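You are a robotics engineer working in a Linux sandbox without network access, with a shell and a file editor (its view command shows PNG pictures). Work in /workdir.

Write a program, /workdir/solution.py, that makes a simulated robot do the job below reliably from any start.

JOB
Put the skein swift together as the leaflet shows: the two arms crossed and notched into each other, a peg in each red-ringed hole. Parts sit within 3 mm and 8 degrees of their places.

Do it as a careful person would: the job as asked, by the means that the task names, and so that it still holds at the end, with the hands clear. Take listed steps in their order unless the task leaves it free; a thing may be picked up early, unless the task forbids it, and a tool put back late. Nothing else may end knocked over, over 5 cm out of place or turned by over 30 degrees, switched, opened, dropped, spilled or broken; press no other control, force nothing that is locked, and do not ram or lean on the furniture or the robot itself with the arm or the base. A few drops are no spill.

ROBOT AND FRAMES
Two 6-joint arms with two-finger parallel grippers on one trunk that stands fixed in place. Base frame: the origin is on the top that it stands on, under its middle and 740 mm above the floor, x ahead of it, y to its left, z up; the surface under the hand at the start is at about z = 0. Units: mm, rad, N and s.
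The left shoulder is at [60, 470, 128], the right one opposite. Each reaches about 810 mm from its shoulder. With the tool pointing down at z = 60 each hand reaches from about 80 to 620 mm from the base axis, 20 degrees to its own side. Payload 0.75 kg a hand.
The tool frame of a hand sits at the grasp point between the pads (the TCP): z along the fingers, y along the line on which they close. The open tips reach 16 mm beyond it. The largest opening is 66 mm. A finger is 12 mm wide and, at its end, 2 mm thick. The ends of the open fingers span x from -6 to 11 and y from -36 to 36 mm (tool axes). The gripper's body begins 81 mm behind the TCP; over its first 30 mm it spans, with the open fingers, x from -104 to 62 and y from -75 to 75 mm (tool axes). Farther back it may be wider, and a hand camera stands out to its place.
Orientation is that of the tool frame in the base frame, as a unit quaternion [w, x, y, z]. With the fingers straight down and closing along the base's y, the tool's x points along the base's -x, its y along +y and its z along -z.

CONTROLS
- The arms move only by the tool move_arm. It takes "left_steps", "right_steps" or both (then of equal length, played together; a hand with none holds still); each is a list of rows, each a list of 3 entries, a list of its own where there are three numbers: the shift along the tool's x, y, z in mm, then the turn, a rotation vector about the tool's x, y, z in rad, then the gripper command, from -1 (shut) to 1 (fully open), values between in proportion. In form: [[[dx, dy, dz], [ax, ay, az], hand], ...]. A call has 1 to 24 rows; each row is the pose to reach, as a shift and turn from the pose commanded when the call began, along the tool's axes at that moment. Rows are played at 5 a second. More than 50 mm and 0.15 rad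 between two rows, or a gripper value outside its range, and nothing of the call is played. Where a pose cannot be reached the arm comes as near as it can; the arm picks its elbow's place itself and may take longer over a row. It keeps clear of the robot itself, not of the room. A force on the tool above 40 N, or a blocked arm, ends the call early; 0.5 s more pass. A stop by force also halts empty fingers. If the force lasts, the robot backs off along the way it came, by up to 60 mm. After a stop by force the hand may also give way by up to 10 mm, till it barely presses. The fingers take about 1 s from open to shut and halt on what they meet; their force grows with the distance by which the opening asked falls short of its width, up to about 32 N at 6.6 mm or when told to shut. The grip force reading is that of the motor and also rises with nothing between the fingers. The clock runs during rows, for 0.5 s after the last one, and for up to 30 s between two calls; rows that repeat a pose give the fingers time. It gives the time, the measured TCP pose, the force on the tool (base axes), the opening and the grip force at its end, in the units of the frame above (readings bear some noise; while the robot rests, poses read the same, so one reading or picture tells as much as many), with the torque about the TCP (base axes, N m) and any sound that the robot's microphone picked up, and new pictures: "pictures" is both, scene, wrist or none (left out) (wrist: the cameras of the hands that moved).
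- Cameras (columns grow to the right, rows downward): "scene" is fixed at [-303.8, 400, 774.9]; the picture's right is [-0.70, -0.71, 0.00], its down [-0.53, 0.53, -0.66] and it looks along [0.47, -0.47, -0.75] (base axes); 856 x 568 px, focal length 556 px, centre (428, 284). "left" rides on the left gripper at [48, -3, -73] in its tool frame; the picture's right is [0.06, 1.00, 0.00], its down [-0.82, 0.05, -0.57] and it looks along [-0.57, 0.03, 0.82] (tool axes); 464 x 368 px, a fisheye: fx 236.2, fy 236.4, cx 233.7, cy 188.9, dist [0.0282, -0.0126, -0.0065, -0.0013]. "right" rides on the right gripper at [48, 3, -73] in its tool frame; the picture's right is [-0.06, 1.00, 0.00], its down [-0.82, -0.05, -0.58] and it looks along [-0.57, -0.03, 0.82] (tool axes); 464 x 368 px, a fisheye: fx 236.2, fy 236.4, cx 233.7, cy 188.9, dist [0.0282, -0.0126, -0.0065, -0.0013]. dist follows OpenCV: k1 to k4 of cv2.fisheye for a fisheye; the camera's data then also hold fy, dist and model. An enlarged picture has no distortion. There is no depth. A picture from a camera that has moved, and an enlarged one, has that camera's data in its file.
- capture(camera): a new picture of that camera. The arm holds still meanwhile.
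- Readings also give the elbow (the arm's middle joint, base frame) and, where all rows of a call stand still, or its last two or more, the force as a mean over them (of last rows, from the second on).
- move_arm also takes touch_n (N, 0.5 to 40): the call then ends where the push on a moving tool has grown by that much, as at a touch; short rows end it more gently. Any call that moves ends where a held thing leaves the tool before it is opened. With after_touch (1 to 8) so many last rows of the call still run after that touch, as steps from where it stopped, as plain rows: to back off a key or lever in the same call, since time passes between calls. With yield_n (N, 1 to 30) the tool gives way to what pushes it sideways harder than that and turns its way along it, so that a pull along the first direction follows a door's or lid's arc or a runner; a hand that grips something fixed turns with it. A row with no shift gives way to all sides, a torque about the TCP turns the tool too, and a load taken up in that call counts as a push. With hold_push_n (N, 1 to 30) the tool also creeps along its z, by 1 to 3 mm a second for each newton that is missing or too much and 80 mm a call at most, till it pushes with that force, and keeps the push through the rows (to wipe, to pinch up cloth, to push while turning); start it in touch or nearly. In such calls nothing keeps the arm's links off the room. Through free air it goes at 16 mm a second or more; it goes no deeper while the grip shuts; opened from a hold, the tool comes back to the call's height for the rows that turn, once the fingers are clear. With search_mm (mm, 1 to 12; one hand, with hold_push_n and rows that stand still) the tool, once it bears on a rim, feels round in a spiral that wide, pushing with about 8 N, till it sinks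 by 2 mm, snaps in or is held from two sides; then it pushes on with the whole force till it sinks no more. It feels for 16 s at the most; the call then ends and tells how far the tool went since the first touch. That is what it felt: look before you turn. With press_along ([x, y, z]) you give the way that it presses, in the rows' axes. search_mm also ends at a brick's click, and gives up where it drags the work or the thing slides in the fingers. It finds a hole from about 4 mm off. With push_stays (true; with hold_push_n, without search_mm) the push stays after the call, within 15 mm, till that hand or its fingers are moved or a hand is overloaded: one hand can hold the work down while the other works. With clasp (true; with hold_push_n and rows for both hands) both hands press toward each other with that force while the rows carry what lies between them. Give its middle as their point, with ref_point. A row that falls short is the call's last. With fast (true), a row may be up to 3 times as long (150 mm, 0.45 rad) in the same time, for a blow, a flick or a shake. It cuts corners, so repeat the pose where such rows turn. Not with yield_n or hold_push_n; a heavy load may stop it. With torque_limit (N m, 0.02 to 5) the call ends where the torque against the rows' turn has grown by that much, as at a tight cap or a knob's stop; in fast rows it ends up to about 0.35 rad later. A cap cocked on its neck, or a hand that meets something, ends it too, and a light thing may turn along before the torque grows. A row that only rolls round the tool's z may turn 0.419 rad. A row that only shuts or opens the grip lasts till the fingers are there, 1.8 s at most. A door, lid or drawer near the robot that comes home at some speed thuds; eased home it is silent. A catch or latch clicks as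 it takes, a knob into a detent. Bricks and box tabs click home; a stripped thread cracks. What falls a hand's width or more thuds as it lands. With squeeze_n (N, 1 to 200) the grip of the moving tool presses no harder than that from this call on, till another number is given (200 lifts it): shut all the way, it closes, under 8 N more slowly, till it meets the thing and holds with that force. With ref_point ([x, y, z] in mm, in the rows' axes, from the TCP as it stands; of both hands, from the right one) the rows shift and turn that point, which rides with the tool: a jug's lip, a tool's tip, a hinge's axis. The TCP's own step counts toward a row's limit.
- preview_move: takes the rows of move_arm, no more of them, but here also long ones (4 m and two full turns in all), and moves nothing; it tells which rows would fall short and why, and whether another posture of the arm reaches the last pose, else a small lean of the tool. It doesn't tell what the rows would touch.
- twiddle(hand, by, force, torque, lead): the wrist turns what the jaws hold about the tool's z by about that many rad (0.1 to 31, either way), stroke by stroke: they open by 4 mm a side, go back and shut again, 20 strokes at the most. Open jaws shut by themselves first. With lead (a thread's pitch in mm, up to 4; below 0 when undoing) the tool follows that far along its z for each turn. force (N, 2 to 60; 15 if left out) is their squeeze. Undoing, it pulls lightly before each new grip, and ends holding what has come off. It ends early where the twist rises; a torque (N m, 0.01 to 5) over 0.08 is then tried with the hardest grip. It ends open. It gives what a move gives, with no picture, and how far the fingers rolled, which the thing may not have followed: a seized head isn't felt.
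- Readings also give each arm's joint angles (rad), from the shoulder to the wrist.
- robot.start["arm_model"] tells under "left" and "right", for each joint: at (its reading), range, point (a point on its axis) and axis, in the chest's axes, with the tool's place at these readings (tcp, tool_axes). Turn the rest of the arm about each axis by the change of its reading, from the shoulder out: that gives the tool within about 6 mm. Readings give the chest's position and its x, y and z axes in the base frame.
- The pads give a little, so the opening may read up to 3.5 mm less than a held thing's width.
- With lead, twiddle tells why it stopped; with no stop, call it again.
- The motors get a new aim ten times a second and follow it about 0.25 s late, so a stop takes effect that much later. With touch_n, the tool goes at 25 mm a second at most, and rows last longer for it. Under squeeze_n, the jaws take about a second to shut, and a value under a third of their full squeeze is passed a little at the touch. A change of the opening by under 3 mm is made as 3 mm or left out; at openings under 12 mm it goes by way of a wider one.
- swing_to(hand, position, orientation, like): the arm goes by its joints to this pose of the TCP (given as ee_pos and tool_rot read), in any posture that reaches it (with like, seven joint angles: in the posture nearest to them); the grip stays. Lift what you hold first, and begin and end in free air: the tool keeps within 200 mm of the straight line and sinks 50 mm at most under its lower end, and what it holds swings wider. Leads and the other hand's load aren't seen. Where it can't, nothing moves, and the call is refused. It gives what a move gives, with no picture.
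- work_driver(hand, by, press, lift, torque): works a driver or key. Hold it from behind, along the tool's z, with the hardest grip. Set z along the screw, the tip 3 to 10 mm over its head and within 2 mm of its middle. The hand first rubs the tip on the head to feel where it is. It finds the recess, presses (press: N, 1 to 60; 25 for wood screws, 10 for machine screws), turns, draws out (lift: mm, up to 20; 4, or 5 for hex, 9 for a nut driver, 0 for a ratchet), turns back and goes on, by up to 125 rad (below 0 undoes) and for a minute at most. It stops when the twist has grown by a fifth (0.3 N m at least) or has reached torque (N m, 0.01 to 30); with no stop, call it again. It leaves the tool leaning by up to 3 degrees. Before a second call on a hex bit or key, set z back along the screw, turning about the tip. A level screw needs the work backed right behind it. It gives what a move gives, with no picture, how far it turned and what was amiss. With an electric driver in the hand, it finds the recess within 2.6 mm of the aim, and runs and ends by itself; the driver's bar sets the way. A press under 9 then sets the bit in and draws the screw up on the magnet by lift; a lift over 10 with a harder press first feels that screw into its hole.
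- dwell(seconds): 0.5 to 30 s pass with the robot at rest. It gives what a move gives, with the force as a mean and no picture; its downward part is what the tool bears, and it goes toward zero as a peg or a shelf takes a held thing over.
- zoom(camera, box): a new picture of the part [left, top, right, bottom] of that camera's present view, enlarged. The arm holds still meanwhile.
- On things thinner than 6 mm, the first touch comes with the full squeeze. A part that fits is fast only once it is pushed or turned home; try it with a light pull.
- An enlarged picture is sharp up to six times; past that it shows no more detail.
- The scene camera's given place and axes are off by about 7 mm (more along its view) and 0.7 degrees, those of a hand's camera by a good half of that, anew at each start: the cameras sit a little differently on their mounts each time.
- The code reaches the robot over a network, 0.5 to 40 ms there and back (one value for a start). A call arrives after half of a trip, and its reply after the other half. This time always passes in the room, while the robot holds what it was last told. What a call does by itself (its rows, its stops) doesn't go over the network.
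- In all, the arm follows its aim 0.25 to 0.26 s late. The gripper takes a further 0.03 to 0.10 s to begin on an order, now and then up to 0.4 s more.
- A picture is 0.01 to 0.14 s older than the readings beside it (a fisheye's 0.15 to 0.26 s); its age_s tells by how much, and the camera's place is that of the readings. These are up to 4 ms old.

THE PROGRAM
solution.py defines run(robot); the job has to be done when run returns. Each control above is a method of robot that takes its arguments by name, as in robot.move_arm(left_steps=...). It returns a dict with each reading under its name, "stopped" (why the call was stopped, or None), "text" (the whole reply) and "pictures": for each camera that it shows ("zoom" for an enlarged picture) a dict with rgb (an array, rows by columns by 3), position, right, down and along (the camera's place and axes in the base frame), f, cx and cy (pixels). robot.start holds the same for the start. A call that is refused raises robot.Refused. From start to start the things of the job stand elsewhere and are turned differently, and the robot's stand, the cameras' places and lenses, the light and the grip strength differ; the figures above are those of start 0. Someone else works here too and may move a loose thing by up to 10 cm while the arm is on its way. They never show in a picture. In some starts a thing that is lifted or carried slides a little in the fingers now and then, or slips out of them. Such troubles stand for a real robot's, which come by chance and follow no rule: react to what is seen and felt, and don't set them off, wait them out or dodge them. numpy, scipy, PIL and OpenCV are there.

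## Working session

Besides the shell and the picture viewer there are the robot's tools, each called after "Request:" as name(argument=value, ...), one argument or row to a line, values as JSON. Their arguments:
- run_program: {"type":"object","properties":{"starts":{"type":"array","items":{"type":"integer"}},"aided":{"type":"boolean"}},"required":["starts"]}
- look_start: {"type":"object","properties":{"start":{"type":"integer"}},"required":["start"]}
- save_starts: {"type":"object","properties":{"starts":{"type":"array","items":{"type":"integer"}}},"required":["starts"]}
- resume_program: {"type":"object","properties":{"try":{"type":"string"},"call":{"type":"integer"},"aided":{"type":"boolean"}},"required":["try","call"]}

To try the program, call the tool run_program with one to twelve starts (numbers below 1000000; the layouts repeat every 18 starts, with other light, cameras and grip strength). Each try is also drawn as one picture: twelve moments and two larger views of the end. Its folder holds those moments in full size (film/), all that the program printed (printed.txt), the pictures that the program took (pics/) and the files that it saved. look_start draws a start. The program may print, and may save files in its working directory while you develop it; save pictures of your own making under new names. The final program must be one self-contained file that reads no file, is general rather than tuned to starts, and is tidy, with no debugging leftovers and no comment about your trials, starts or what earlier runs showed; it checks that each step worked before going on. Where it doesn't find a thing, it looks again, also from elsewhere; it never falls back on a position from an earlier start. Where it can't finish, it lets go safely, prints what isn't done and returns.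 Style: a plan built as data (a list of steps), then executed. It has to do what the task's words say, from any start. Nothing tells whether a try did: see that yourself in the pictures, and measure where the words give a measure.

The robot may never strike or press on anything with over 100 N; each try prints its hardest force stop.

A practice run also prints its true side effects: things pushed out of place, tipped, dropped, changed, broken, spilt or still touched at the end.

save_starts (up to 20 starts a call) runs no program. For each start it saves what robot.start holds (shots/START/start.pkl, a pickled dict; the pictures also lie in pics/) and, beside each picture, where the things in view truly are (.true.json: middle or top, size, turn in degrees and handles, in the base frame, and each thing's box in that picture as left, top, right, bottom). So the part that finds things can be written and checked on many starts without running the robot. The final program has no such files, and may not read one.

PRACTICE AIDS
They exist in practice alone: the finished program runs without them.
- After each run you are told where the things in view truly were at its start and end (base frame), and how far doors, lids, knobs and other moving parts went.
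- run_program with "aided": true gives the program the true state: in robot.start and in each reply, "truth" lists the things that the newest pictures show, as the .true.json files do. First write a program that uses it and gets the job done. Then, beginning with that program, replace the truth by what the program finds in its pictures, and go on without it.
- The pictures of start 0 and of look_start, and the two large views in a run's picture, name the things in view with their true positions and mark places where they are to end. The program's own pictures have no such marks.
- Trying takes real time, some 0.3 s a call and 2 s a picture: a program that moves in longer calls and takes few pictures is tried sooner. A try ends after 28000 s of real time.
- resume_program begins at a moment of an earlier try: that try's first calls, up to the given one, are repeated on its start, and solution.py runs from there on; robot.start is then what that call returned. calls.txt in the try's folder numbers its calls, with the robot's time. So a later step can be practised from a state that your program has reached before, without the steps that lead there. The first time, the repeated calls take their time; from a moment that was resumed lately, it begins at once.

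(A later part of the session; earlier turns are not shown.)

```bash
cd /workdir && ls && ls src dev runs bak && wc -l src/*.py && cat src/a_vision.py
```

```text
__pycache__
bak
dev
pics
runs
shots
solution.py
src
start0
v
bak:
src_1600

dev:
base.py
build.sh
d1.py
d2.py
d3.py
e1.py
e2.py
e3.py
e4.py
e5.py
e6.py
fits.pkl
hook.py
k1.py
k2.py
kin.py
lib.py
m1.py
m10.py
m2.py
m3.py
m4.py
m5.py
m6.py
m7.py
m8.py
m9.py
mont.py
p1.py
p2.py
p3.py
peg.txt
tools.py
vis0.py

runs:
002_start4
003_start1
003_start15
004_start15
005_start0
006_start0
007_start0
008_start0
008_start11
008_start7
009_start13
009_start16
009_start2
009_start3
009_start5
009_start8
010_start5
011_start0
012_start0
012_start9

src:
a_vision.py
b_robot.py
c_table.py
d_steps.py
  540 src/a_vision.py
  208 src/b_robot.py
  311 src/c_table.py
  319 src/d_steps.py
 1378 total
"""Assemble a skein swift: dark arm on the foot's pin, pale arm across it, four pegs in the ringed holes."""
import itertools
from functools import partial

import cv2
import numpy as np
from scipy.optimize import least_squares
from scipy.spatial.transform import Rotation

UP = np.array([0.0, 0.0, 1.0])
DEG = np.pi / 180
PROBE = np.array([(0.0, 0, 0), (60, 0, 0), (0, 0, 60)])


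# ---------------------------------------------------------------- rigid geometry

def unit(v):
    return v / (np.linalg.norm(v, axis=-1, keepdims=True) + 1e-12)


def wrap(angle):
    return (angle + np.pi) % (2 * np.pi) - np.pi


def turn(rotvec):
    return cv2.Rodrigues(np.asarray(rotvec, float))[0]


def rotvec_of(matrix):
    return Rotation.from_matrix(matrix).as_rotvec()


def swing(a, b):
    """Shortest rotation that takes direction a to direction b."""
    axis = np.cross(a, b)
    return turn(unit(axis) * np.arctan2(np.linalg.norm(axis), a @ b))


def angle_between(a, b):
    return np.arctan2(np.linalg.norm(np.cross(a, b)), a @ b)


def about(axis, angles):
    """Rotations about the x, y or z axis (0, 1, 2), one for each angle."""
    angles = np.asarray(angles, float)
    i, j = (axis + 1) % 3, (axis + 2) % 3
    R = np.zeros(angles.shape + (3, 3))
    R[..., axis, axis] = 1
    R[..., i, i] = R[..., j, j] = np.cos(angles)
    R[..., j, i] = np.sin(angles)
    R[..., i, j] = -R[..., j, i]
    return R


class Pose:
    """A rigid placement with rotation R and position t, or a stack of such placements."""

    def __init__(self, R=None, t=(0, 0, 0)):
        self.R = np.eye(3) if R is None else np.asarray(R, float)
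        self.t = np.asarray(t, float) + np.zeros(self.R.shape[:-1])

    @staticmethod
    def flat(x, y, z=0.0, yaw=0.0):
        return Pose(about(2, yaw), (x, y, z))

    def __call__(self, points):
        points = np.asarray(points, float)
        if self.R.ndim == 2:
            return points @ self.R.T + self.t
        return points @ self.R.swapaxes(-1, -2) + self.t[..., None, :]

    def __matmul__(self, other):
        return Pose(self.R @ other.R, (self.R @ other.t[..., None])[..., 0] + self.t)

    def __getitem__(self, index):
        return Pose(self.R[index], self.t[index])

    def inv(self):
        return Pose(self.R.T, -self.R.T @ self.t)

    def local(self, points):
        return (np.asarray(points, float) - self.t) @ self.R

    def shifted(self, by):
        return Pose(self.R, self.t + by)

    def turned(self, R, pivot):
        return Pose(R @ self.R, pivot + R @ (self.t - pivot))

    @property
    def axis(self):
        return self.R[..., 2]

    @property
    def yaw(self):
        return np.arctan2(self.R[1, 0], self.R[0, 0])


# ---------------------------------------------------------------- shapes of the parts

def line_points(a, b, step):
    a, b = np.asarray(a, float), np.asarray(b, float)
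    n = max(1, int(round(np.linalg.norm(b - a) / step)))
    return a + ((np.arange(n) + 0.5) / n)[:, None] * (b - a), np.tile(unit(b - a), (n, 1))


def circle_points(centre, radius, step):
    n = int(np.clip(2 * np.pi * radius / step, 16, 120))
    a = (np.arange(n) + 0.5) * 2 * np.pi / n
    radial = np.c_[np.cos(a), np.sin(a), np.zeros(n)]
    return np.asarray(centre, float) + radius * radial, np.cross(UP, radial)


def join(pieces):
    return np.vstack([p for p, _ in pieces]), np.vstack([t for _, t in pieces])


class Shape:
    """A solid with inside(points) and edges(eye, step), both in its own frame."""
    MARCH = np.cumsum(np.linspace(0.7, 4.0, 56))

    def hides(self, points, eye):
        rays = unit(eye - points)
        return self.inside(points[:, None] + rays[:, None] * self.MARCH[:, None]).any(1)

    def outline(self, eye, step):
        points, tangents = self.edges(eye, step)
        seen = ~self.hides(points, eye)
        return points[seen], tangents[seen]


class Turned(Shape):
    """A solid of revolution about z; profile rows are (radius, height, shows as a sharp rim)."""

    def __init__(self, profile):
        self.r, self.z, self.sharp = np.array(profile, float).T

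    def inside(self, p):
        return np.hypot(p[..., 0], p[..., 1]) < np.interp(p[..., 2], self.z, self.r, 0, 0) - 0.12

    def edges(self, eye, step):
        pieces = []
        dr, dz = np.diff(np.r_[0, self.r, 0]), np.diff(np.r_[self.z[0], self.z, self.z[-1]])
        bearing, away = np.arctan2(eye[1], eye[0]), max(np.hypot(eye[0], eye[1]), 1e-6)
        for i, (r, z) in enumerate(zip(self.r, self.z)):
            points, tangents = circle_points((0, 0, z), r, step)
            out, up = (points[:, :2] @ eye[:2]) / r - r, eye[2] - z
            below, above = dz[i] * out - dr[i] * up > 0, dz[i + 1] * out - dr[i + 1] * up > 0
            convex = dr[i] * dz[i + 1] - dz[i] * dr[i + 1] > 0
            keep = ((below != above) & convex) | (below & above & (self.sharp[i] > 0))
            pieces.append((points[keep], tangents[keep]))
            if i + 1 < len(self.r) and dz[i + 1] > 0.5:
                graze = (r + dr[i + 1] / dz[i + 1] * up) / away
                for side in (-1, 1) if abs(graze) < 1 else ():
                    a = bearing + side * np.arccos(graze)
                    radial = np.array([np.cos(a), np.sin(a), 0])
                    pieces.append(line_points(r * radial + z * UP, self.r[i + 1] * radial + self.z[i + 1] * UP, step))
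        return join(pieces)


class Board(Shape):
    """A box standing on z = 0, with an optional notch across its middle and circles drawn on top."""

    def __init__(self, length, width, height, notch=0.0, notch_up=True, circles=()):
        self.half, self.side, self.height = length / 2, width / 2, height
        self.notch, self.notch_up, self.circles = notch / 2, notch_up, circles

    def inside(self, p):
        x, y, z = np.abs(p[..., 0]), np.abs(p[..., 1]), p[..., 2]
        solid = (x < self.half - 0.1) & (y < self.side - 0.1) & (z > 0.1) & (z < self.height - 0.1)
        if self.notch:
            level = z - self.height / 2 if self.notch_up else self.height / 2 - z
            solid &= ~((x < self.notch + 0.1) & (level > -0.1))
        return solid

    def edges(self, eye, step):
        L, n, h = self.half, self.notch, self.height
        section = [(-L, 0), (L, 0), (L, h)] + ([(n, h), (n, h / 2), (-n, h / 2), (-n, h)] if n else []) + [(-L, h)]
        if not self.notch_up:
            section = [(x, h - z) for x, z in section]
        pieces = []
        for (x0, z0), (x1, z1) in zip(section, section[1:] + section[:1]):
            pieces += [line_points((x0, y, z0), (x1, y, z1), 2 * step) for y in (-self.side, self.side)]
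            pieces.append(line_points((x0, -self.side, z0), (x0, self.side, z0), step))
        pieces += [circle_points((x, y, z), r, step / 2) for x, y, z, r in self.circles]
        return join(pieces)


class Easel(Shape):
    """The leaflet: a sheet that leans back from the front edge of its base."""

    def __init__(self, width, depth, set_back, height):
        self.half, self.depth = width / 2, depth
        self.slant = np.hypot(set_back, height)
        self.face = Pose(about(0, -np.arctan2(set_back, height)), (0, -depth / 2, 0))

    def hides(self, points, eye):
        p, eye = self.face.local(points), self.face.local(eye)
        through = p + (eye - p) * (p[:, 1] / (p[:, 1] - eye[1]))[:, None]
        return (p[:, 1] * np.sign(eye[1]) < -1) & (np.abs(through[:, 0]) < self.half) & (through[:, 2] < self.slant)

    def edges(self, eye, step):
        section = [self.face((0, 0, self.slant)), self.face.t, np.array([0, self.depth / 2, 0])]
        across = np.array([self.half, 0, 0])
        return join([line_points(p - across, p + across, 2 * step) for p in section] +
                    [line_points(a + side, b + side, 2 * step) for side in (across, -across) for a, b in zip(section, section[1:])])


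ARM_LENGTH, ARM_WIDTH, ARM_HEIGHT, NOTCH = 320.0, 30.0, 20.0, 31.0
RING_AT, RING_RADIUS, HOLE_RADIUS = 115.0, 12.6, 4.4
SEAT_HEIGHT, PIN_TOP, FOOT_RADIUS = 42.0, 76.0, 66.0
PEG_LENGTH, TENON = 85.0, 13.0
BLOCK_HEIGHT = 24.0
BLOCK_HOLES = [(x, y) for x in (-30.0, 30.0) for y in (-35.0, 35.0)]


def swift_arm(notch_up):
    circles = [(0, 0, ARM_HEIGHT / 2 if notch_up else ARM_HEIGHT, HOLE_RADIUS)]
    for end in (-1, 1):
        circles += [(end * x, 0, ARM_HEIGHT, HOLE_RADIUS) for x in (85.0, RING_AT, 145.0)]
        circles.append((end * RING_AT, 0, ARM_HEIGHT, RING_RADIUS))
    return Board(ARM_LENGTH, ARM_WIDTH, ARM_HEIGHT, NOTCH, notch_up, circles)


ARMS = {"dark": swift_arm(True), "pale": swift_arm(False)}
BLOCK = Board(110.0, 120.0, BLOCK_HEIGHT)
LEAFLET = Easel(420.0, 192.0, 141.0, 265.0)
FOOT = Turned([(65.9, 0, 0), (65.9, 7.2, 0), (64, 8.4, 0), (20, 18, 1), (12.4, 29, 0), (18, 38, 0), (18, 39.7, 0),
               (17, 39.71, 0), (17, 42, 1), (4, 42.01, 1), (4, 74.1, 0), (2.8, 76, 0)])
PEG = Turned([(2.8, 0, 0), (4, 1.8, 0), (4, 13, 0), (8.95, 13.01, 1), (8.95, 19, 0), (7, 27, 0), (6.95, 63, 0),
              (10.9, 73.4, 0), (10.7, 80.9, 0), (5.5, 84.8, 0), (1, 85, 0)])


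# ---------------------------------------------------------------- pictures

def camera_pose(picture):
    u, _, vt = np.linalg.svd(np.array([picture[k] for k in ("right", "down", "along")], float).T)
    return Pose(u @ vt, picture["position"])


class View:
    """One picture with its camera; hidden marks the pixels that the robot itself covers."""

    def __init__(self, picture):
        self.rgb = np.ascontiguousarray(picture["rgb"], dtype=np.uint8)
        self.pose = camera_pose(picture)
        self.focal = np.array([picture["f"], picture.get("fy", picture["f"])], float)
        self.centre = np.array([picture["cx"], picture["cy"]], float) - 0.5
        self.fisheye = np.asarray(picture["dist"], float) if picture.get("model") == "fisheye" else None
        self.size = np.array(self.rgb.shape[1::-1])
        self.hidden = np.zeros(self.rgb.shape[:2], np.uint8)
        self.lab = cv2.cvtColor(self.rgb.astype(np.float32) / 255, cv2.COLOR_RGB2Lab)
        soft = cv2.GaussianBlur(self.lab, (0, 0), 0.8)
        self.slopes = [cv2.Sobel(soft, cv2.CV_32F, dx, 1 - dx, scale=1 / 8) for dx in (1, 0)]

    @property
    def eye(self):
        return self.pose.t

    def bend(self, angle):
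        return angle * (1 + sum(k * angle ** (2 * i + 2) for i, k in enumerate(self.fisheye)))

    def project(self, points):
        p = self.pose.local(points)
        if self.fisheye is None:
            return p[..., :2] / np.maximum(p[..., 2:], 1.0) * self.focal + self.centre
        off = np.linalg.norm(p[..., :2], axis=-1, keepdims=True) + 1e-9
        return p[..., :2] / off * self.bend(np.minimum(np.arctan2(off, p[..., 2:]), 1.45)) * self.focal + self.centre

    def rays(self, pixels):
        m = (np.asarray(pixels, float) - self.centre) / self.focal
        if self.fisheye is not None:
            off = np.linalg.norm(m, axis=-1, keepdims=True) + 1e-9
            angles = np.linspace(0, 1.45, 200)
            m = m / off * np.tan(np.interp(off, self.bend(angles), angles))
        return unit(np.concatenate([m, np.ones_like(m[..., :1])], -1)) @ self.pose.R.T

    def on_level(self, pixels, height):
        rays = self.rays(pixels)
        return self.eye + rays * ((height - self.eye[2]) / np.minimum(rays[..., 2:], -1e-3))

    def hide(self, polygon):
        """Mark what lies behind a closed polygon in space."""
        border = np.vstack([np.linspace(a, b, 12) for a, b in zip(polygon, np.roll(polygon, -1, 0))])
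        pixels = np.round(np.clip(self.project(border), -2e4, 2e4)).astype(np.int32)
        cv2.fillPoly(self.hidden, [pixels], 1)
        cv2.polylines(self.hidden, [pixels], True, 1, 7)

    def hide_balls(self, centres, radii):
        depths = self.pose.local(centres)[:, 2]
        for pixel, radius, depth in zip(self.project(centres), radii, depths):
            if depth > radius:
                cv2.circle(self.hidden, (int(pixel[0]), int(pixel[1])), int(self.focal[0] * radius / depth), 1, -1)

    def box_round(self, points):
        """The picture's part that holds these points, as a box to zoom on."""
        pixels = self.project(points)
        low, high = np.clip(pixels.min(0), 0, self.size - 40), np.clip(pixels.max(0), 40, self.size)
        middle, half = (low + high) / 2, np.maximum((high - low) / 2, 20)
        return [int(round(v)) for v in np.r_[np.maximum(middle - half, 0), np.minimum(middle + half, self.size)]]

    def shows(self, pixels, border=3):
        inside = ((pixels > border) & (pixels < self.size - 1 - border)).all(-1)
        at = np.clip(np.round(pixels), 0, self.size - 1).astype(int)
        return inside & (self.hidden[at[..., 1], at[..., 0]] == 0)

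    @staticmethod
    def sample(image, pixels):
        flat = np.asarray(pixels, np.float32).reshape(-1, 2)
        padded = np.pad(flat, ((0, -len(flat) % 1024), (0, 0))).reshape(-1, 1024, 2)
        values = cv2.remap(image, padded, None, cv2.INTER_LINEAR, borderMode=cv2.BORDER_REPLICATE)
        return values.reshape(-1, *image.shape[2:])[:len(flat)].reshape(*pixels.shape[:-1], *image.shape[2:])

    def contrast(self, pixels, normals):
        """Colour change per pixel across the given normals."""
        along = [self.sample(slope, pixels) * normals[..., k:k + 1] for k, slope in enumerate(self.slopes)]
        return np.linalg.norm(along[0] + along[1], axis=-1)

    def edge_offsets(self, pixels, normals, reach):
        """For each pixel, the offset along its normal of the best edge within reach, and that edge's strength."""
        step = max(0.5, reach / 16)
        offsets = np.arange(-reach - step, reach + 1.5 * step, step)
        spots = pixels[:, None] + normals[:, None] * offsets[:, None]
        sideways = normals[:, None, ::-1] * [1.2, -1.2]
        s = sum(self.contrast(spots + k * sideways, normals[:, None]) for k in (-1, 0, 1)) / 3
        left, mid, right = s[:, :-2], s[:, 1:-1], s[:, 2:]
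        peak = (mid >= left) & (mid > right) & self.shows(spots[:, 1:-1], 1)
        merit = np.where(peak, mid / (mid + 4.0) * np.exp(-0.6 * (offsets[1:-1] / reach) ** 2), 0)
        rows, best = np.arange(len(pixels)), merit.argmax(1)
        a, b, c = left[rows, best], mid[rows, best], right[rows, best]
        fine = np.clip(0.5 * (a - c) / np.minimum(a - 2 * b + c, -1e-6), -0.5, 0.5)
        return offsets[1:-1][best] + fine * step, np.where(merit[rows, best] > 0, b, 0.0)


# ---------------------------------------------------------------- fitting a shape to pictures

def in_sight(view, points, others):
    """Which points are in the picture and not behind any of the other (shape, pose)."""
    seen = view.shows(view.project(points)) & (view.pose.local(points)[:, 2] > 15)
    for shape, pose in others:
        seen[seen] = ~shape.hides(pose.local(points[seen]), pose.local(view.eye))
    return seen


def contour(view, shape, pose, others=(), spacing=5.0):
    """Visible edge points of a placed shape: in its own frame, as pixels, and their normals in the picture."""
    scale = view.focal[0] / max(np.linalg.norm(pose.t - view.eye), 100.0)
    points, tangents = shape.outline(pose.local(view.eye), np.clip(spacing / scale, 0.8, 6.0))
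    seen = in_sight(view, pose(points), others)
    pixels = view.project(pose(points[seen]))
    direction = unit(view.project(pose(points[seen] + 0.2 * tangents[seen])) - pixels)
    return points[seen], pixels, direction[:, ::-1] * [1, -1]


class Fit:
    """A fitted pose; support is the share of the visible outline that lies on an edge, spread the position's error."""

    def __init__(self, pose, support=0.0, spread=np.inf, count=0):
        self.pose, self.support, self.spread, self.count = pose, support, spread, count


def refine(views, shape, pose, reaches=(10, 6, 3, 2), others=(), give=(4, 4, 30), shift=30.0):
    """Pull the outline of a shape onto the edges in the pictures.

    give (degrees about the shape's own axes) and shift (mm) say how far the first guess may be off.
    """
    start = pose
    firmness = 1 / np.r_[np.multiply(give, DEG), shift * np.ones(3)]
    probes = np.diag([1e-4] * 3 + [1e-2] * 3)

    def moved(base, x):
        return Pose(base.R @ turn(x[:3]), base.t + x[3:])

    for reach in np.repeat(reaches, 2):
        marks = []
        for view in views:
            points, pixels, normals = contour(view, shape, pose, others)
            if len(points):
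                offsets, strength = view.edge_offsets(pixels, normals, reach)
                marks.append((view, points, pixels + normals * offsets[:, None], normals, strength))
        if sum(len(mark[1]) for mark in marks) < 12:
            return Fit(start)

        def misses(p):
            return np.concatenate([((v.project(p(pts)) - aim) * n).sum(1) for v, pts, aim, n, _ in marks])

        strength = np.concatenate([mark[4] for mark in marks])
        trust = strength ** 2 / (strength ** 2 + 2.5 ** 2)
        miss = misses(pose)
        slope = np.array([(misses(moved(pose, probe)) - miss) / probe.sum() for probe in probes]).T
        drift = np.r_[rotvec_of(start.R.T @ pose.R), pose.t - start.t]
        x = np.zeros(6)
        for scale in (reach, reach / 2, reach / 4, reach / 5, reach / 5):
            weight = trust / (1 + ((miss + slope @ x) / scale) ** 2) / (3 * scale) ** 2
            normal = slope.T @ (slope * weight[:, None]) + np.diag(firmness ** 2)
            x = -np.linalg.solve(normal, slope.T @ (weight * miss) + firmness ** 2 * drift)
        pose = moved(pose, x)
    on_edge = (np.abs(miss + slope @ x) < 1.0) & (strength > 1.5)
    return Fit(pose, on_edge.mean(), np.sqrt(np.trace(np.linalg.inv(normal)[3:, 3:])), len(miss))


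def edge_map(view, width):
    """For eight directions, how well an edge of that direction is met within width pixels."""
    gx, gy = view.slopes
    xx, xy, yy = (gx * gx).sum(2), (gx * gy).sum(2), (gy * gy).sum(2)
    maps = []
    for a in np.arange(8) * np.pi / 8:
        power = np.maximum(xx * np.cos(a) ** 2 + xy * np.sin(2 * a) + yy * np.sin(a) ** 2, 0)
        merit = power / (power + 3.0 ** 2) * (power / (xx + yy + 1e-6)) ** 3
        merit = cv2.dilate(merit.astype(np.float32), np.ones((2 * width + 1,) * 2, np.uint8))
        maps.append(np.where(view.hidden > 0, 0.3, cv2.GaussianBlur(merit, (0, 0), width / 2)))
    return np.pad(np.array(maps), ((0, 0), (1, 1), (1, 1)), constant_values=0.3)


def slide(view, shape, pose, plane, slack, turns, others, keep=3):
    """The best places for a shape when it is slid up to slack mm over a plane and turned in it by each of turns."""
    scale = view.focal[0] / np.linalg.norm(pose.t - view.eye)
    step = max(slack / 14, 1.5 / scale)
    maps = edge_map(view, int(np.clip(round(0.6 * step * scale), 1, 8)))
    ticks = np.arange(-slack, slack + step / 2, step)
    shifts = np.array([(x, y, 0) for x in ticks for y in ticks if np.hypot(x, y) <= slack * 1.05]) @ plane.R.T
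    found = []
    for angle in turns:
        turned = pose.turned(turn(plane.axis * angle), plane.t)
        points, _, normals = contour(view, shape, turned, others, spacing=8.0)
        if len(points) < 12:
            continue
        pick = np.linspace(0, len(points) - 1, min(len(points), 220)).astype(int)
        lane = np.round(np.arctan2(normals[pick, 1], normals[pick, 0]) * 8 / np.pi).astype(int) % 8
        at = np.clip(np.round(view.project(turned(points[pick]) + shifts[:, None])), -1, view.size).astype(int) + 1
        merit = maps[lane, at[..., 1], at[..., 0]].mean(1)
        found += [(merit[i], turned.shifted(shifts[i])) for i in np.argsort(-merit)[:40]]
    best = []
    for _, place in sorted(found, key=lambda item: -item[0]):
        if len(best) < keep and all(np.abs(place(PROBE) - other(PROBE)).max() > 2.5 * step for other in best):
            best.append(place)
    return best


def match(view, shape, pose, slack, turns=(0.0,), others=(), plane=None, tilt=3.0, lift=10.0):
    """Find a shape near a guessed pose, which may also be off by about tilt degrees and lift mm in height.

    It is sought along the table, or along another plane if one is given.
    """
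    def polish(guess, reaches):
        return refine([view], shape, guess, reaches, others, (tilt, tilt, 10), (30, 30, lift))

    def merit(fit):
        return fit.support - 0.02 * ((fit.pose.t[2] - pose.t[2]) / lift) ** 2

    places = slide(view, shape, pose, plane or Pose(None, pose.t), slack, turns, others)
    fits = [polish(place, (8, 5, 3)) for place in places]
    return polish(max(fits, key=merit).pose, (4, 2)) if fits else Fit(pose)


# ---------------------------------------------------------------- searching the whole table by colour

def ramp(values, low, high):
    return np.clip((values - low) / (high - low), 0, 1)


def grid(xs, ys, zs):
    return np.array(list(itertools.product(xs, ys, zs)), float)


def both(*values):
    return [sign * v for v in values for sign in (-1, 1)]


def colours(view):
    """For each pixel, how much it looks like each material; nothing where the robot's black body is."""
    lab = cv2.GaussianBlur(view.lab, (0, 0), 0.7)
    known = (view.hidden == 0) & (lab[..., 0] > 14)
    ground = view.project(grid(range(-20, 450, 12), range(-420, 421, 12), [0]))
    tones = view.sample(lab, ground)[view.shows(ground)] if view.shows(ground).sum() > 100 else lab[known]
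    tones = tones[tones[:, 0] >= np.percentile(tones[:, 0], 20)]
    L, a, b = np.moveaxis(lab - np.median(tones[tones[:, 1] <= np.percentile(tones[:, 1], 55)], axis=0), -1, 0)
    red, wood = ramp(lab[..., 1], 24, 36), ramp(a + 0.5 * b, 6, 15)
    paper = ramp(a, 3, 6) * ramp(a + b, 30, 22) * known
    white = cv2.blur(paper * lab[..., 0] ** 3, (41, 41)) / (cv2.blur(paper * lab[..., 0] ** 2, (41, 41)) + 1e-3)
    classes = {"red": red, "wood": wood, "yellow": ramp(b, 8, 17) * wood * (1 - red), "dim": ramp(-L, 4, 14) * (1 - wood),
               "table": ramp(np.hypot(a, 0.6 * b), 7, 3) * ramp(-L, 35, 25), "paper": paper * ramp(lab[..., 0] / (white + 1), 0.7, 0.85)}
    return {name: (share * known).astype(np.float32) for name, share in classes.items()}


ARM_LOOKS = [("red", 1.0, np.vstack([circle_points((x, 0, 20), 8.5, 9)[0][::2] for x in both(RING_AT)])),
             ("red", -0.5, grid(both(30, 70), [0], [20])),
             ("wood", 0.6, grid(both(25, 45, 65, 97, 133, 154), both(7), [20])),
             ("wood", -0.4, np.vstack([grid(both(20, 80, 140), both(36), [10]), grid(both(185), [0], [10])]))]
BLOCK_LOOKS = [("yellow", 1.5, grid(both(15, 46), both(17, 50), [24])),
               ("wood", -1.2, np.vstack([grid(both(75), both(0, 45), [12]), grid(both(0, 40), both(80), [12])]))]
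FOOT_LOOKS = [("dim", 1.0, np.vstack([circle_points((0, 0, 10), r, 30)[0] for r in (40, 56)])),
              ("table", 0.3, circle_points((0, 0, 0), 84, 30)[0]),
              ("dim", -1.0, circle_points((0, 0, 0), 84, 30)[0]),
              ("yellow", 0.6, circle_points((0, 0, 42), 10, 30)[0])]
DRAWINGS = [(-175, 178, -95, 178), (-160, 158, -110, 158), (-160, 198, -110, 198), (-55, 220, 55, 182), (95, 170, 175, 225),
            (110, 165, 185, 160), (-175, 55, -90, 28), (-160, 22, -110, 30), (-55, 80, 55, 42), (-40, 35, 40, 88),
            (-20, 42, 20, 42), (90, 64, 180, 64), (135, 35, 135, 95)]
INK = np.vstack([line_points((x0, 0, z0), (x1, 0, z1), 18)[0] for x0, z0, x1, z1 in DRAWINGS])
SHEET = grid(np.linspace(-195, 195, 15), [0], np.linspace(15, 285, 11))
LEAFLET_LOOKS = [("paper", 2.0, LEAFLET.face(SHEET[np.linalg.norm(SHEET[:, None] - INK, axis=-1).min(1) > 26])),
                 ("paper", -2.0, LEAFLET.face(INK))]
LYING_PEG_LOOKS = [("wood", 1.5, grid(range(15, 81, 8), both(3), [10])),
                   ("wood", -1.5, np.vstack([grid(range(5, 90, 20), both(24), [5]), grid([-18, 103], both(5), [5])]))]
TABLE_STEP = 5.0
TABLE_X, TABLE_Y = np.arange(-450, 800, TABLE_STEP), np.arange(-650, 650, TABLE_STEP)


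def likely_places(view, looks, turns, level=0.0, keep=3):
    """The (score, pose) of the places on the table where the picture's colours best fit a thing's looks."""
    classes, plans = colours(view), {}
    x, y = np.meshgrid(TABLE_X, TABLE_Y, indexing="ij")
    margin = 60

    def from_above(name, height):
        height = round(height) if height < 50 else round(height, -1)
        if (name, height) not in plans:
            points = np.stack([x, y, np.full_like(x, level + height)], -1)
            pixels = view.project(points)
            seen = view.shows(pixels) & (view.pose.local(points)[..., 2] > 20)
            plans[name, height] = np.pad(view.sample(classes[name], pixels) * seen, margin)
        return plans[name, height]

    scores = np.zeros((len(turns),) + x.shape, np.float32)
    for score, yaw in zip(scores, turns):
        for name, weight, points in looks:
            cells = np.round(points @ about(2, yaw).T / TABLE_STEP).astype(int)[:, :2] + margin
            for (i, j), height in zip(cells, points[:, 2]):
                score += from_above(name, height)[i:i + x.shape[0], j:j + x.shape[1]] * np.float32(weight / len(points))
    best, places = scores.max(0), []
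    for _ in range(keep):
        i, j = np.unravel_index(best.argmax(), best.shape)
        places.append((best[i, j], Pose.flat(x[i, j], y[i, j], level, turns[scores[:, i, j].argmax()])))
        best[np.hypot(x - x[i, j], y - y[i, j]) < 45] = -np.inf
    return places


def colours_at(view, points, others):
    """L, a and b of those points that are in sight."""
    return view.sample(view.lab, view.project(points))[in_sight(view, points, others)].T
```

```bash
cd /workdir && cat src/b_robot.py
```

```text
# ---------------------------------------------------------------- the arms

ELBOW, FOREARM, HAND_LENGTH = np.array([60.0, 0.0, 300.0]), 300.0, 199.8
JOINT_LOW = np.array([-3.0, -1.78, 0.1, -3.0, 0.15, -3.0])
JOINT_HIGH = np.array([3.0, 1.19, 3.0, 3.0, 2.15, 3.0])
DEAD_BAND = np.array([0.002, 0.012, 0.008, 0.004, 0.005, 0.004])
OFFSET_SPREAD = np.array([0.6, 0.6, 0.6, 2.0, 1.2, 2.5]) * DEG
PARKED = np.array([0.0, -0.15, 1.3, 0.0, 2.05, 0.0])
WAIST, SHOULDER, WRIST_PITCH, WRIST_ROLL = 0, 1, 4, 5
FULL_OPENING = 66.0
FINGER_EDGE = np.array([(18.0, 18.3, -28.5), (8.9, 0, 15.6), (-1.6, 0, 15.7), (-10.7, 2.1, -15.5)])
FINGER_ROOT = np.array([(-25.0, 1, -72), (-25, 150, -72), (26, 150, -44), (26, 28, -42)])
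RAIL = np.array([(-10.0, -200, -69), (-10, 200, -69), (-10, 200, -105), (-10, -200, -105)])

# The links as balls (x, y, z, radius) in their own frames; a finger's y is counted from its pad.
UPPER_BALLS = np.array([(0, 0, z, 30) for z in range(90, 290, 35)] + [(5, 0, 295, 38), (55, 0, 300, 48)], float)
FORE_BALLS = np.array([(0, 0, z, 32) for z in range(40, 170, 32)] + [(0, 0, z, 46) for z in (200, 235, 270, 300)], float)
BODY_BALLS = np.array([(0, 0, -165, 42), (5, 0, -125, 44), (48, 0, -73, 16), (-45, 0, -112, 28), (-84, 0, -108, 36)] +
                      [(x, y, -98, 26) for x in (-2, 34) for y in (-50, -17, 17, 50)] + [(10, y, -100, 22) for y in (-80, 80)], float)
FINGER_BALLS = np.array([(3.5, 2, 10, 6.5), (3.5, 4.5, 0, 8.5), (3.5, 8, -13, 13), (3, 13, -32, 20), (2, 17, -58, 25)])


class Trouble(Exception):
    """Something did not go as intended; the step may be tried again."""


class Fingers(Shape):
    """The edges of both fingers that the hand's own camera sees, placed by a pose in the tool frame."""

    def __init__(self, opening, frame):
        self.lines = [frame.local((FINGER_EDGE + (0, opening / 2, 0)) * (1, side, 1))[::side] for side in (1, -1)]

    def outline(self, eye, step):
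        return join([line_points(a, b, 1.0) for line in self.lines for a, b in zip(line, line[1:])])


class Hand:
    """One arm with its gripper and camera.

    Joint angles q are true ones: the motors' readings plus offsets that are learnt from what the camera sees.
    """

    def __init__(self, robot, side):
        start = robot.start
        self.robot, self.side, self.sign = robot, side, 1 if side == "left" else -1
        self.shoulder = Pose(np.transpose(start["chest axes"]), start["chest position"])((60.0, 470.0 * self.sign, 0))
        self.read(start)
        self.aim, self.aim_lost, self.offsets = self.reading, np.zeros(6, bool), np.zeros(6)
        self.lags = np.array([-DEAD_BAND, DEAD_BAND])
        self.opening = FULL_OPENING
        self.lens = View(start["pictures"][side])
        self.mount = self.given_mount = self.forward(self.reading).inv() @ self.lens.pose
        self.sightings = []
        self.load = self.hold = None

    # -- kinematics

    def links(self, q):
        """Poses of the upper arm, the forearm and the tool, for one posture or a stack of them."""
        q = np.moveaxis(q, -1, 0)
        upper = Pose(about(2, q[0]) @ about(1, q[1]), self.shoulder)
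        fore = upper @ Pose(about(1, q[2]), ELBOW)
        wrist = fore @ Pose(about(2, q[3]) @ about(1, q[4]) @ about(2, q[5]), FOREARM * UP)
        return upper, fore, wrist @ Pose(None, HAND_LENGTH * UP)

    def forward(self, q):
        return self.links(q)[2]

    def inverse(self, tool):
        """Elbow-up postures for tool poses; out of reach, the stretched arm points at them."""
        x, y, z = np.moveaxis(tool.t - HAND_LENGTH * tool.axis - self.shoulder, -1, 0)
        upper, crank = np.linalg.norm(ELBOW), np.arctan2(ELBOW[0], ELBOW[2])
        waist, slope, span = np.arctan2(y, x), np.arctan2(np.hypot(x, y), z), np.sqrt(x * x + y * y + z * z)
        rise = slope - np.arccos(np.clip((upper ** 2 + span ** 2 - FOREARM ** 2) / (2 * upper * span), -1, 1)) - crank
        fall = slope + np.arccos(np.clip((FOREARM ** 2 + span ** 2 - upper ** 2) / (2 * FOREARM * span), -1, 1))
        M = (about(2, waist) @ about(1, fall)).swapaxes(-1, -2) @ tool.R
        return np.stack([waist, rise, fall - rise, np.arctan2(M[..., 1, 2], M[..., 0, 2]),
                         np.arccos(np.clip(M[..., 2, 2], -1, 1)), np.arctan2(M[..., 2, 1], -M[..., 2, 0])], -1)

    def balls(self, q, opening):
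        """Centres and radii of balls that cover the arm; those of the fingers come last."""
        fingers = [(FINGER_BALLS + (0, opening / 2, 0, 0)) * (1, side, 1, 1) for side in (1, -1)]
        groups = [UPPER_BALLS, FORE_BALLS, np.vstack([BODY_BALLS, *fingers])]
        centres = [link(group[:, :3]) for link, group in zip(self.links(q), groups)]
        return np.concatenate(centres, -2), np.vstack(groups)[:, 3]

    @property
    def q(self):
        return self.reading + self.offsets

    @property
    def tool(self):
        return self.forward(self.q)

    # -- moving

    def read(self, reply):
        w, x, y, z = reply[self.side + "_tool_rot"]
        self.reading = self.inverse(Pose(Rotation.from_quat([x, y, z, w]).as_matrix(), reply[self.side + "_ee_pos"]))
        self.width = reply[self.side + "_width"]

    def play(self, aims):
        """Send joint aims to the arm, as rows of tool poses."""
        for first in range(0, len(aims), 24):
            batch = aims[first:first + 24]
            steps = self.forward(self.aim).inv() @ self.forward(batch)
            grip = float(2 * self.opening / FULL_OPENING - 1)
            rows = [[t.tolist(), turning.tolist(), grip] for t, turning in zip(steps.t, rotvec_of(steps.R))]
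            reply = self.robot.move_arm(**{self.side + "_steps": rows})
            self.read(reply)
            self.aim = batch[-1]
            if reply["stopped"]:
                self.aim, self.aim_lost = self.reading.copy(), np.ones(6, bool)
                raise Trouble(f"the {self.side} arm was stopped: {reply['stopped']}")

    def move(self, q, pace=28.0, may_touch=False):
        """Go straight through joint space to q, at most pace mm a row.

        Friction makes a joint trail its aim. How far it does so each way is learnt from slow, free moves.
        """
        change, before = q - self.q, self.reading
        moving, way = np.abs(change) > 0.0008, ((change > 0).astype(int), np.arange(6))
        goal = np.where(moving, q - self.offsets + self.lags[way], self.aim)
        start = goal - change * moving
        course = self.forward(np.linspace(start, goal, 17))
        speed = max(np.linalg.norm(np.diff(course.t, axis=0), axis=1).max() / pace,
                    np.linalg.norm(rotvec_of(course.R[:-1].swapaxes(1, 2) @ course.R[1:]), axis=1).max() / (pace / 240))
        strides = np.ones(int(np.ceil(16 * speed)) + 2)
        strides[[0, -1]] = 0.4
        share = np.r_[np.cumsum(strides) / strides.sum(), 1]
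        self.play(start + share[:, None] * (goal - start))
        if not may_touch and pace < 25:
            shortfall = (q - self.q) * moving
            found = self.aim_lost & moving & ((self.reading - before) * np.sign(change) > 0.01)
            self.aim, self.aim_lost = self.aim - shortfall * found, self.aim_lost & ~found
            self.lags[way] += 0.5 * shortfall * ~found

    def settle(self, q, pace=28.0):
        """Move to q, then make up for what the soft joints fell short."""
        self.move(q, pace)
        for _ in range(2):
            if np.linalg.norm(self.tool.t - self.forward(q).t) > 2.0:
                self.move(np.where(np.abs(q - self.q) > 0.4 * DEAD_BAND, q, self.q), pace)

    def grip(self, opening):
        self.opening = opening
        self.play(np.tile(self.aim, (4, 1)))

    # -- seeing

    def look(self, points=None):
        """A new picture of the hand's camera: the whole view, or enlarged round the given points."""
        self.lens.pose = self.tool @ self.mount
        box = None if points is None else self.lens.box_round(points)
        if box is None or np.hypot(box[2] - box[0], box[3] - box[1]) > 400:
            picture = self.robot.capture(camera=self.side)["pictures"][self.side]
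        else:
            picture = self.robot.zoom(camera=self.side, box=box)["pictures"]["zoom"]
        view = View(picture)
        self.reading = self.inverse(view.pose @ self.given_mount.inv())
        tool = self.tool
        view.pose = tool @ self.mount
        view.hide(tool(RAIL))
        for side in (1, -1):
            view.hide(tool((np.vstack([FINGER_EDGE, FINGER_ROOT]) + (0, self.width / 2, 0)) * (1, side, 1)))
        return view

    def find_mount(self):
        """Learn how the camera truly sits on the hand from where the open fingers show in its picture."""
        views = [self.lens, View(self.robot.capture(camera=self.side)["pictures"][self.side])]
        fingers = Fingers(FULL_OPENING, self.given_mount)
        shifts = np.array(list(itertools.product(np.arange(-10, 10.1, 1.0), repeat=3)))
        darker_inside = 0
        for view in views:
            view.pose = Pose()
            points, _, normals = contour(view, fingers, Pose())
            pixels = view.project(points[::2] + shifts[:, None])
            inside, outside = (view.sample(view.lab[..., 0], pixels + k * normals[::2]) for k in (2, -2))
            darker_inside += np.tanh((outside - inside) / 15).mean(1)
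        fit = refine(views, fingers, Pose(None, shifts[darker_inside.argmax()]), (3, 2, 2), give=(0.25,) * 3, shift=4.0)
        if fit.support > 0.5:
            self.mount = self.given_mount @ fit.pose.inv()
        return fit.support > 0.5

    def learn(self, name, pose, tilt_error, anchor=None):
        """Improve the joint offsets from a thing seen to stand at pose; returns that pose as corrected by them.

        Things stand level on the table, mostly stay where they were, and anchor is where the scene camera has them.
        """
        seen = self.tool.inv() @ pose
        earlier = [i for i, sighting in enumerate(self.sightings) if sighting[0] == name]
        self.sightings.append((name, self.reading, seen.R, seen.t, tilt_error, (earlier or [len(self.sightings)])[-1],
                               np.full(4, np.nan) if anchor is None or earlier else anchor))
        readings, R, t, tilt_errors, last, anchors = (np.array(column) for column in list(zip(*self.sightings))[1:])

        def misses(offsets):
            poses = self.forward(readings + offsets) @ Pose(R, t)
            place = poses.t[:, :2]
            heading = np.cross(poses.R[:, :2, 0], anchors[:, 2:])
            return np.nan_to_num(np.c_[poses.t[:, 2] / 2.0, poses.R[:, 2, :2] / (tilt_errors * DEG), (place - place[last]) / 1.5,
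                                       (place - anchors[:, :2]) / 14.0, heading / (1.0 * DEG)]).ravel()

        for loss in ("soft_l1", "cauchy"):
            self.offsets = least_squares(lambda x: np.r_[misses(x), x / OFFSET_SPREAD], self.offsets, loss=loss, f_scale=2.0,
                                         x_scale=0.01, max_nfev=15).x
        return self.tool @ seen
```

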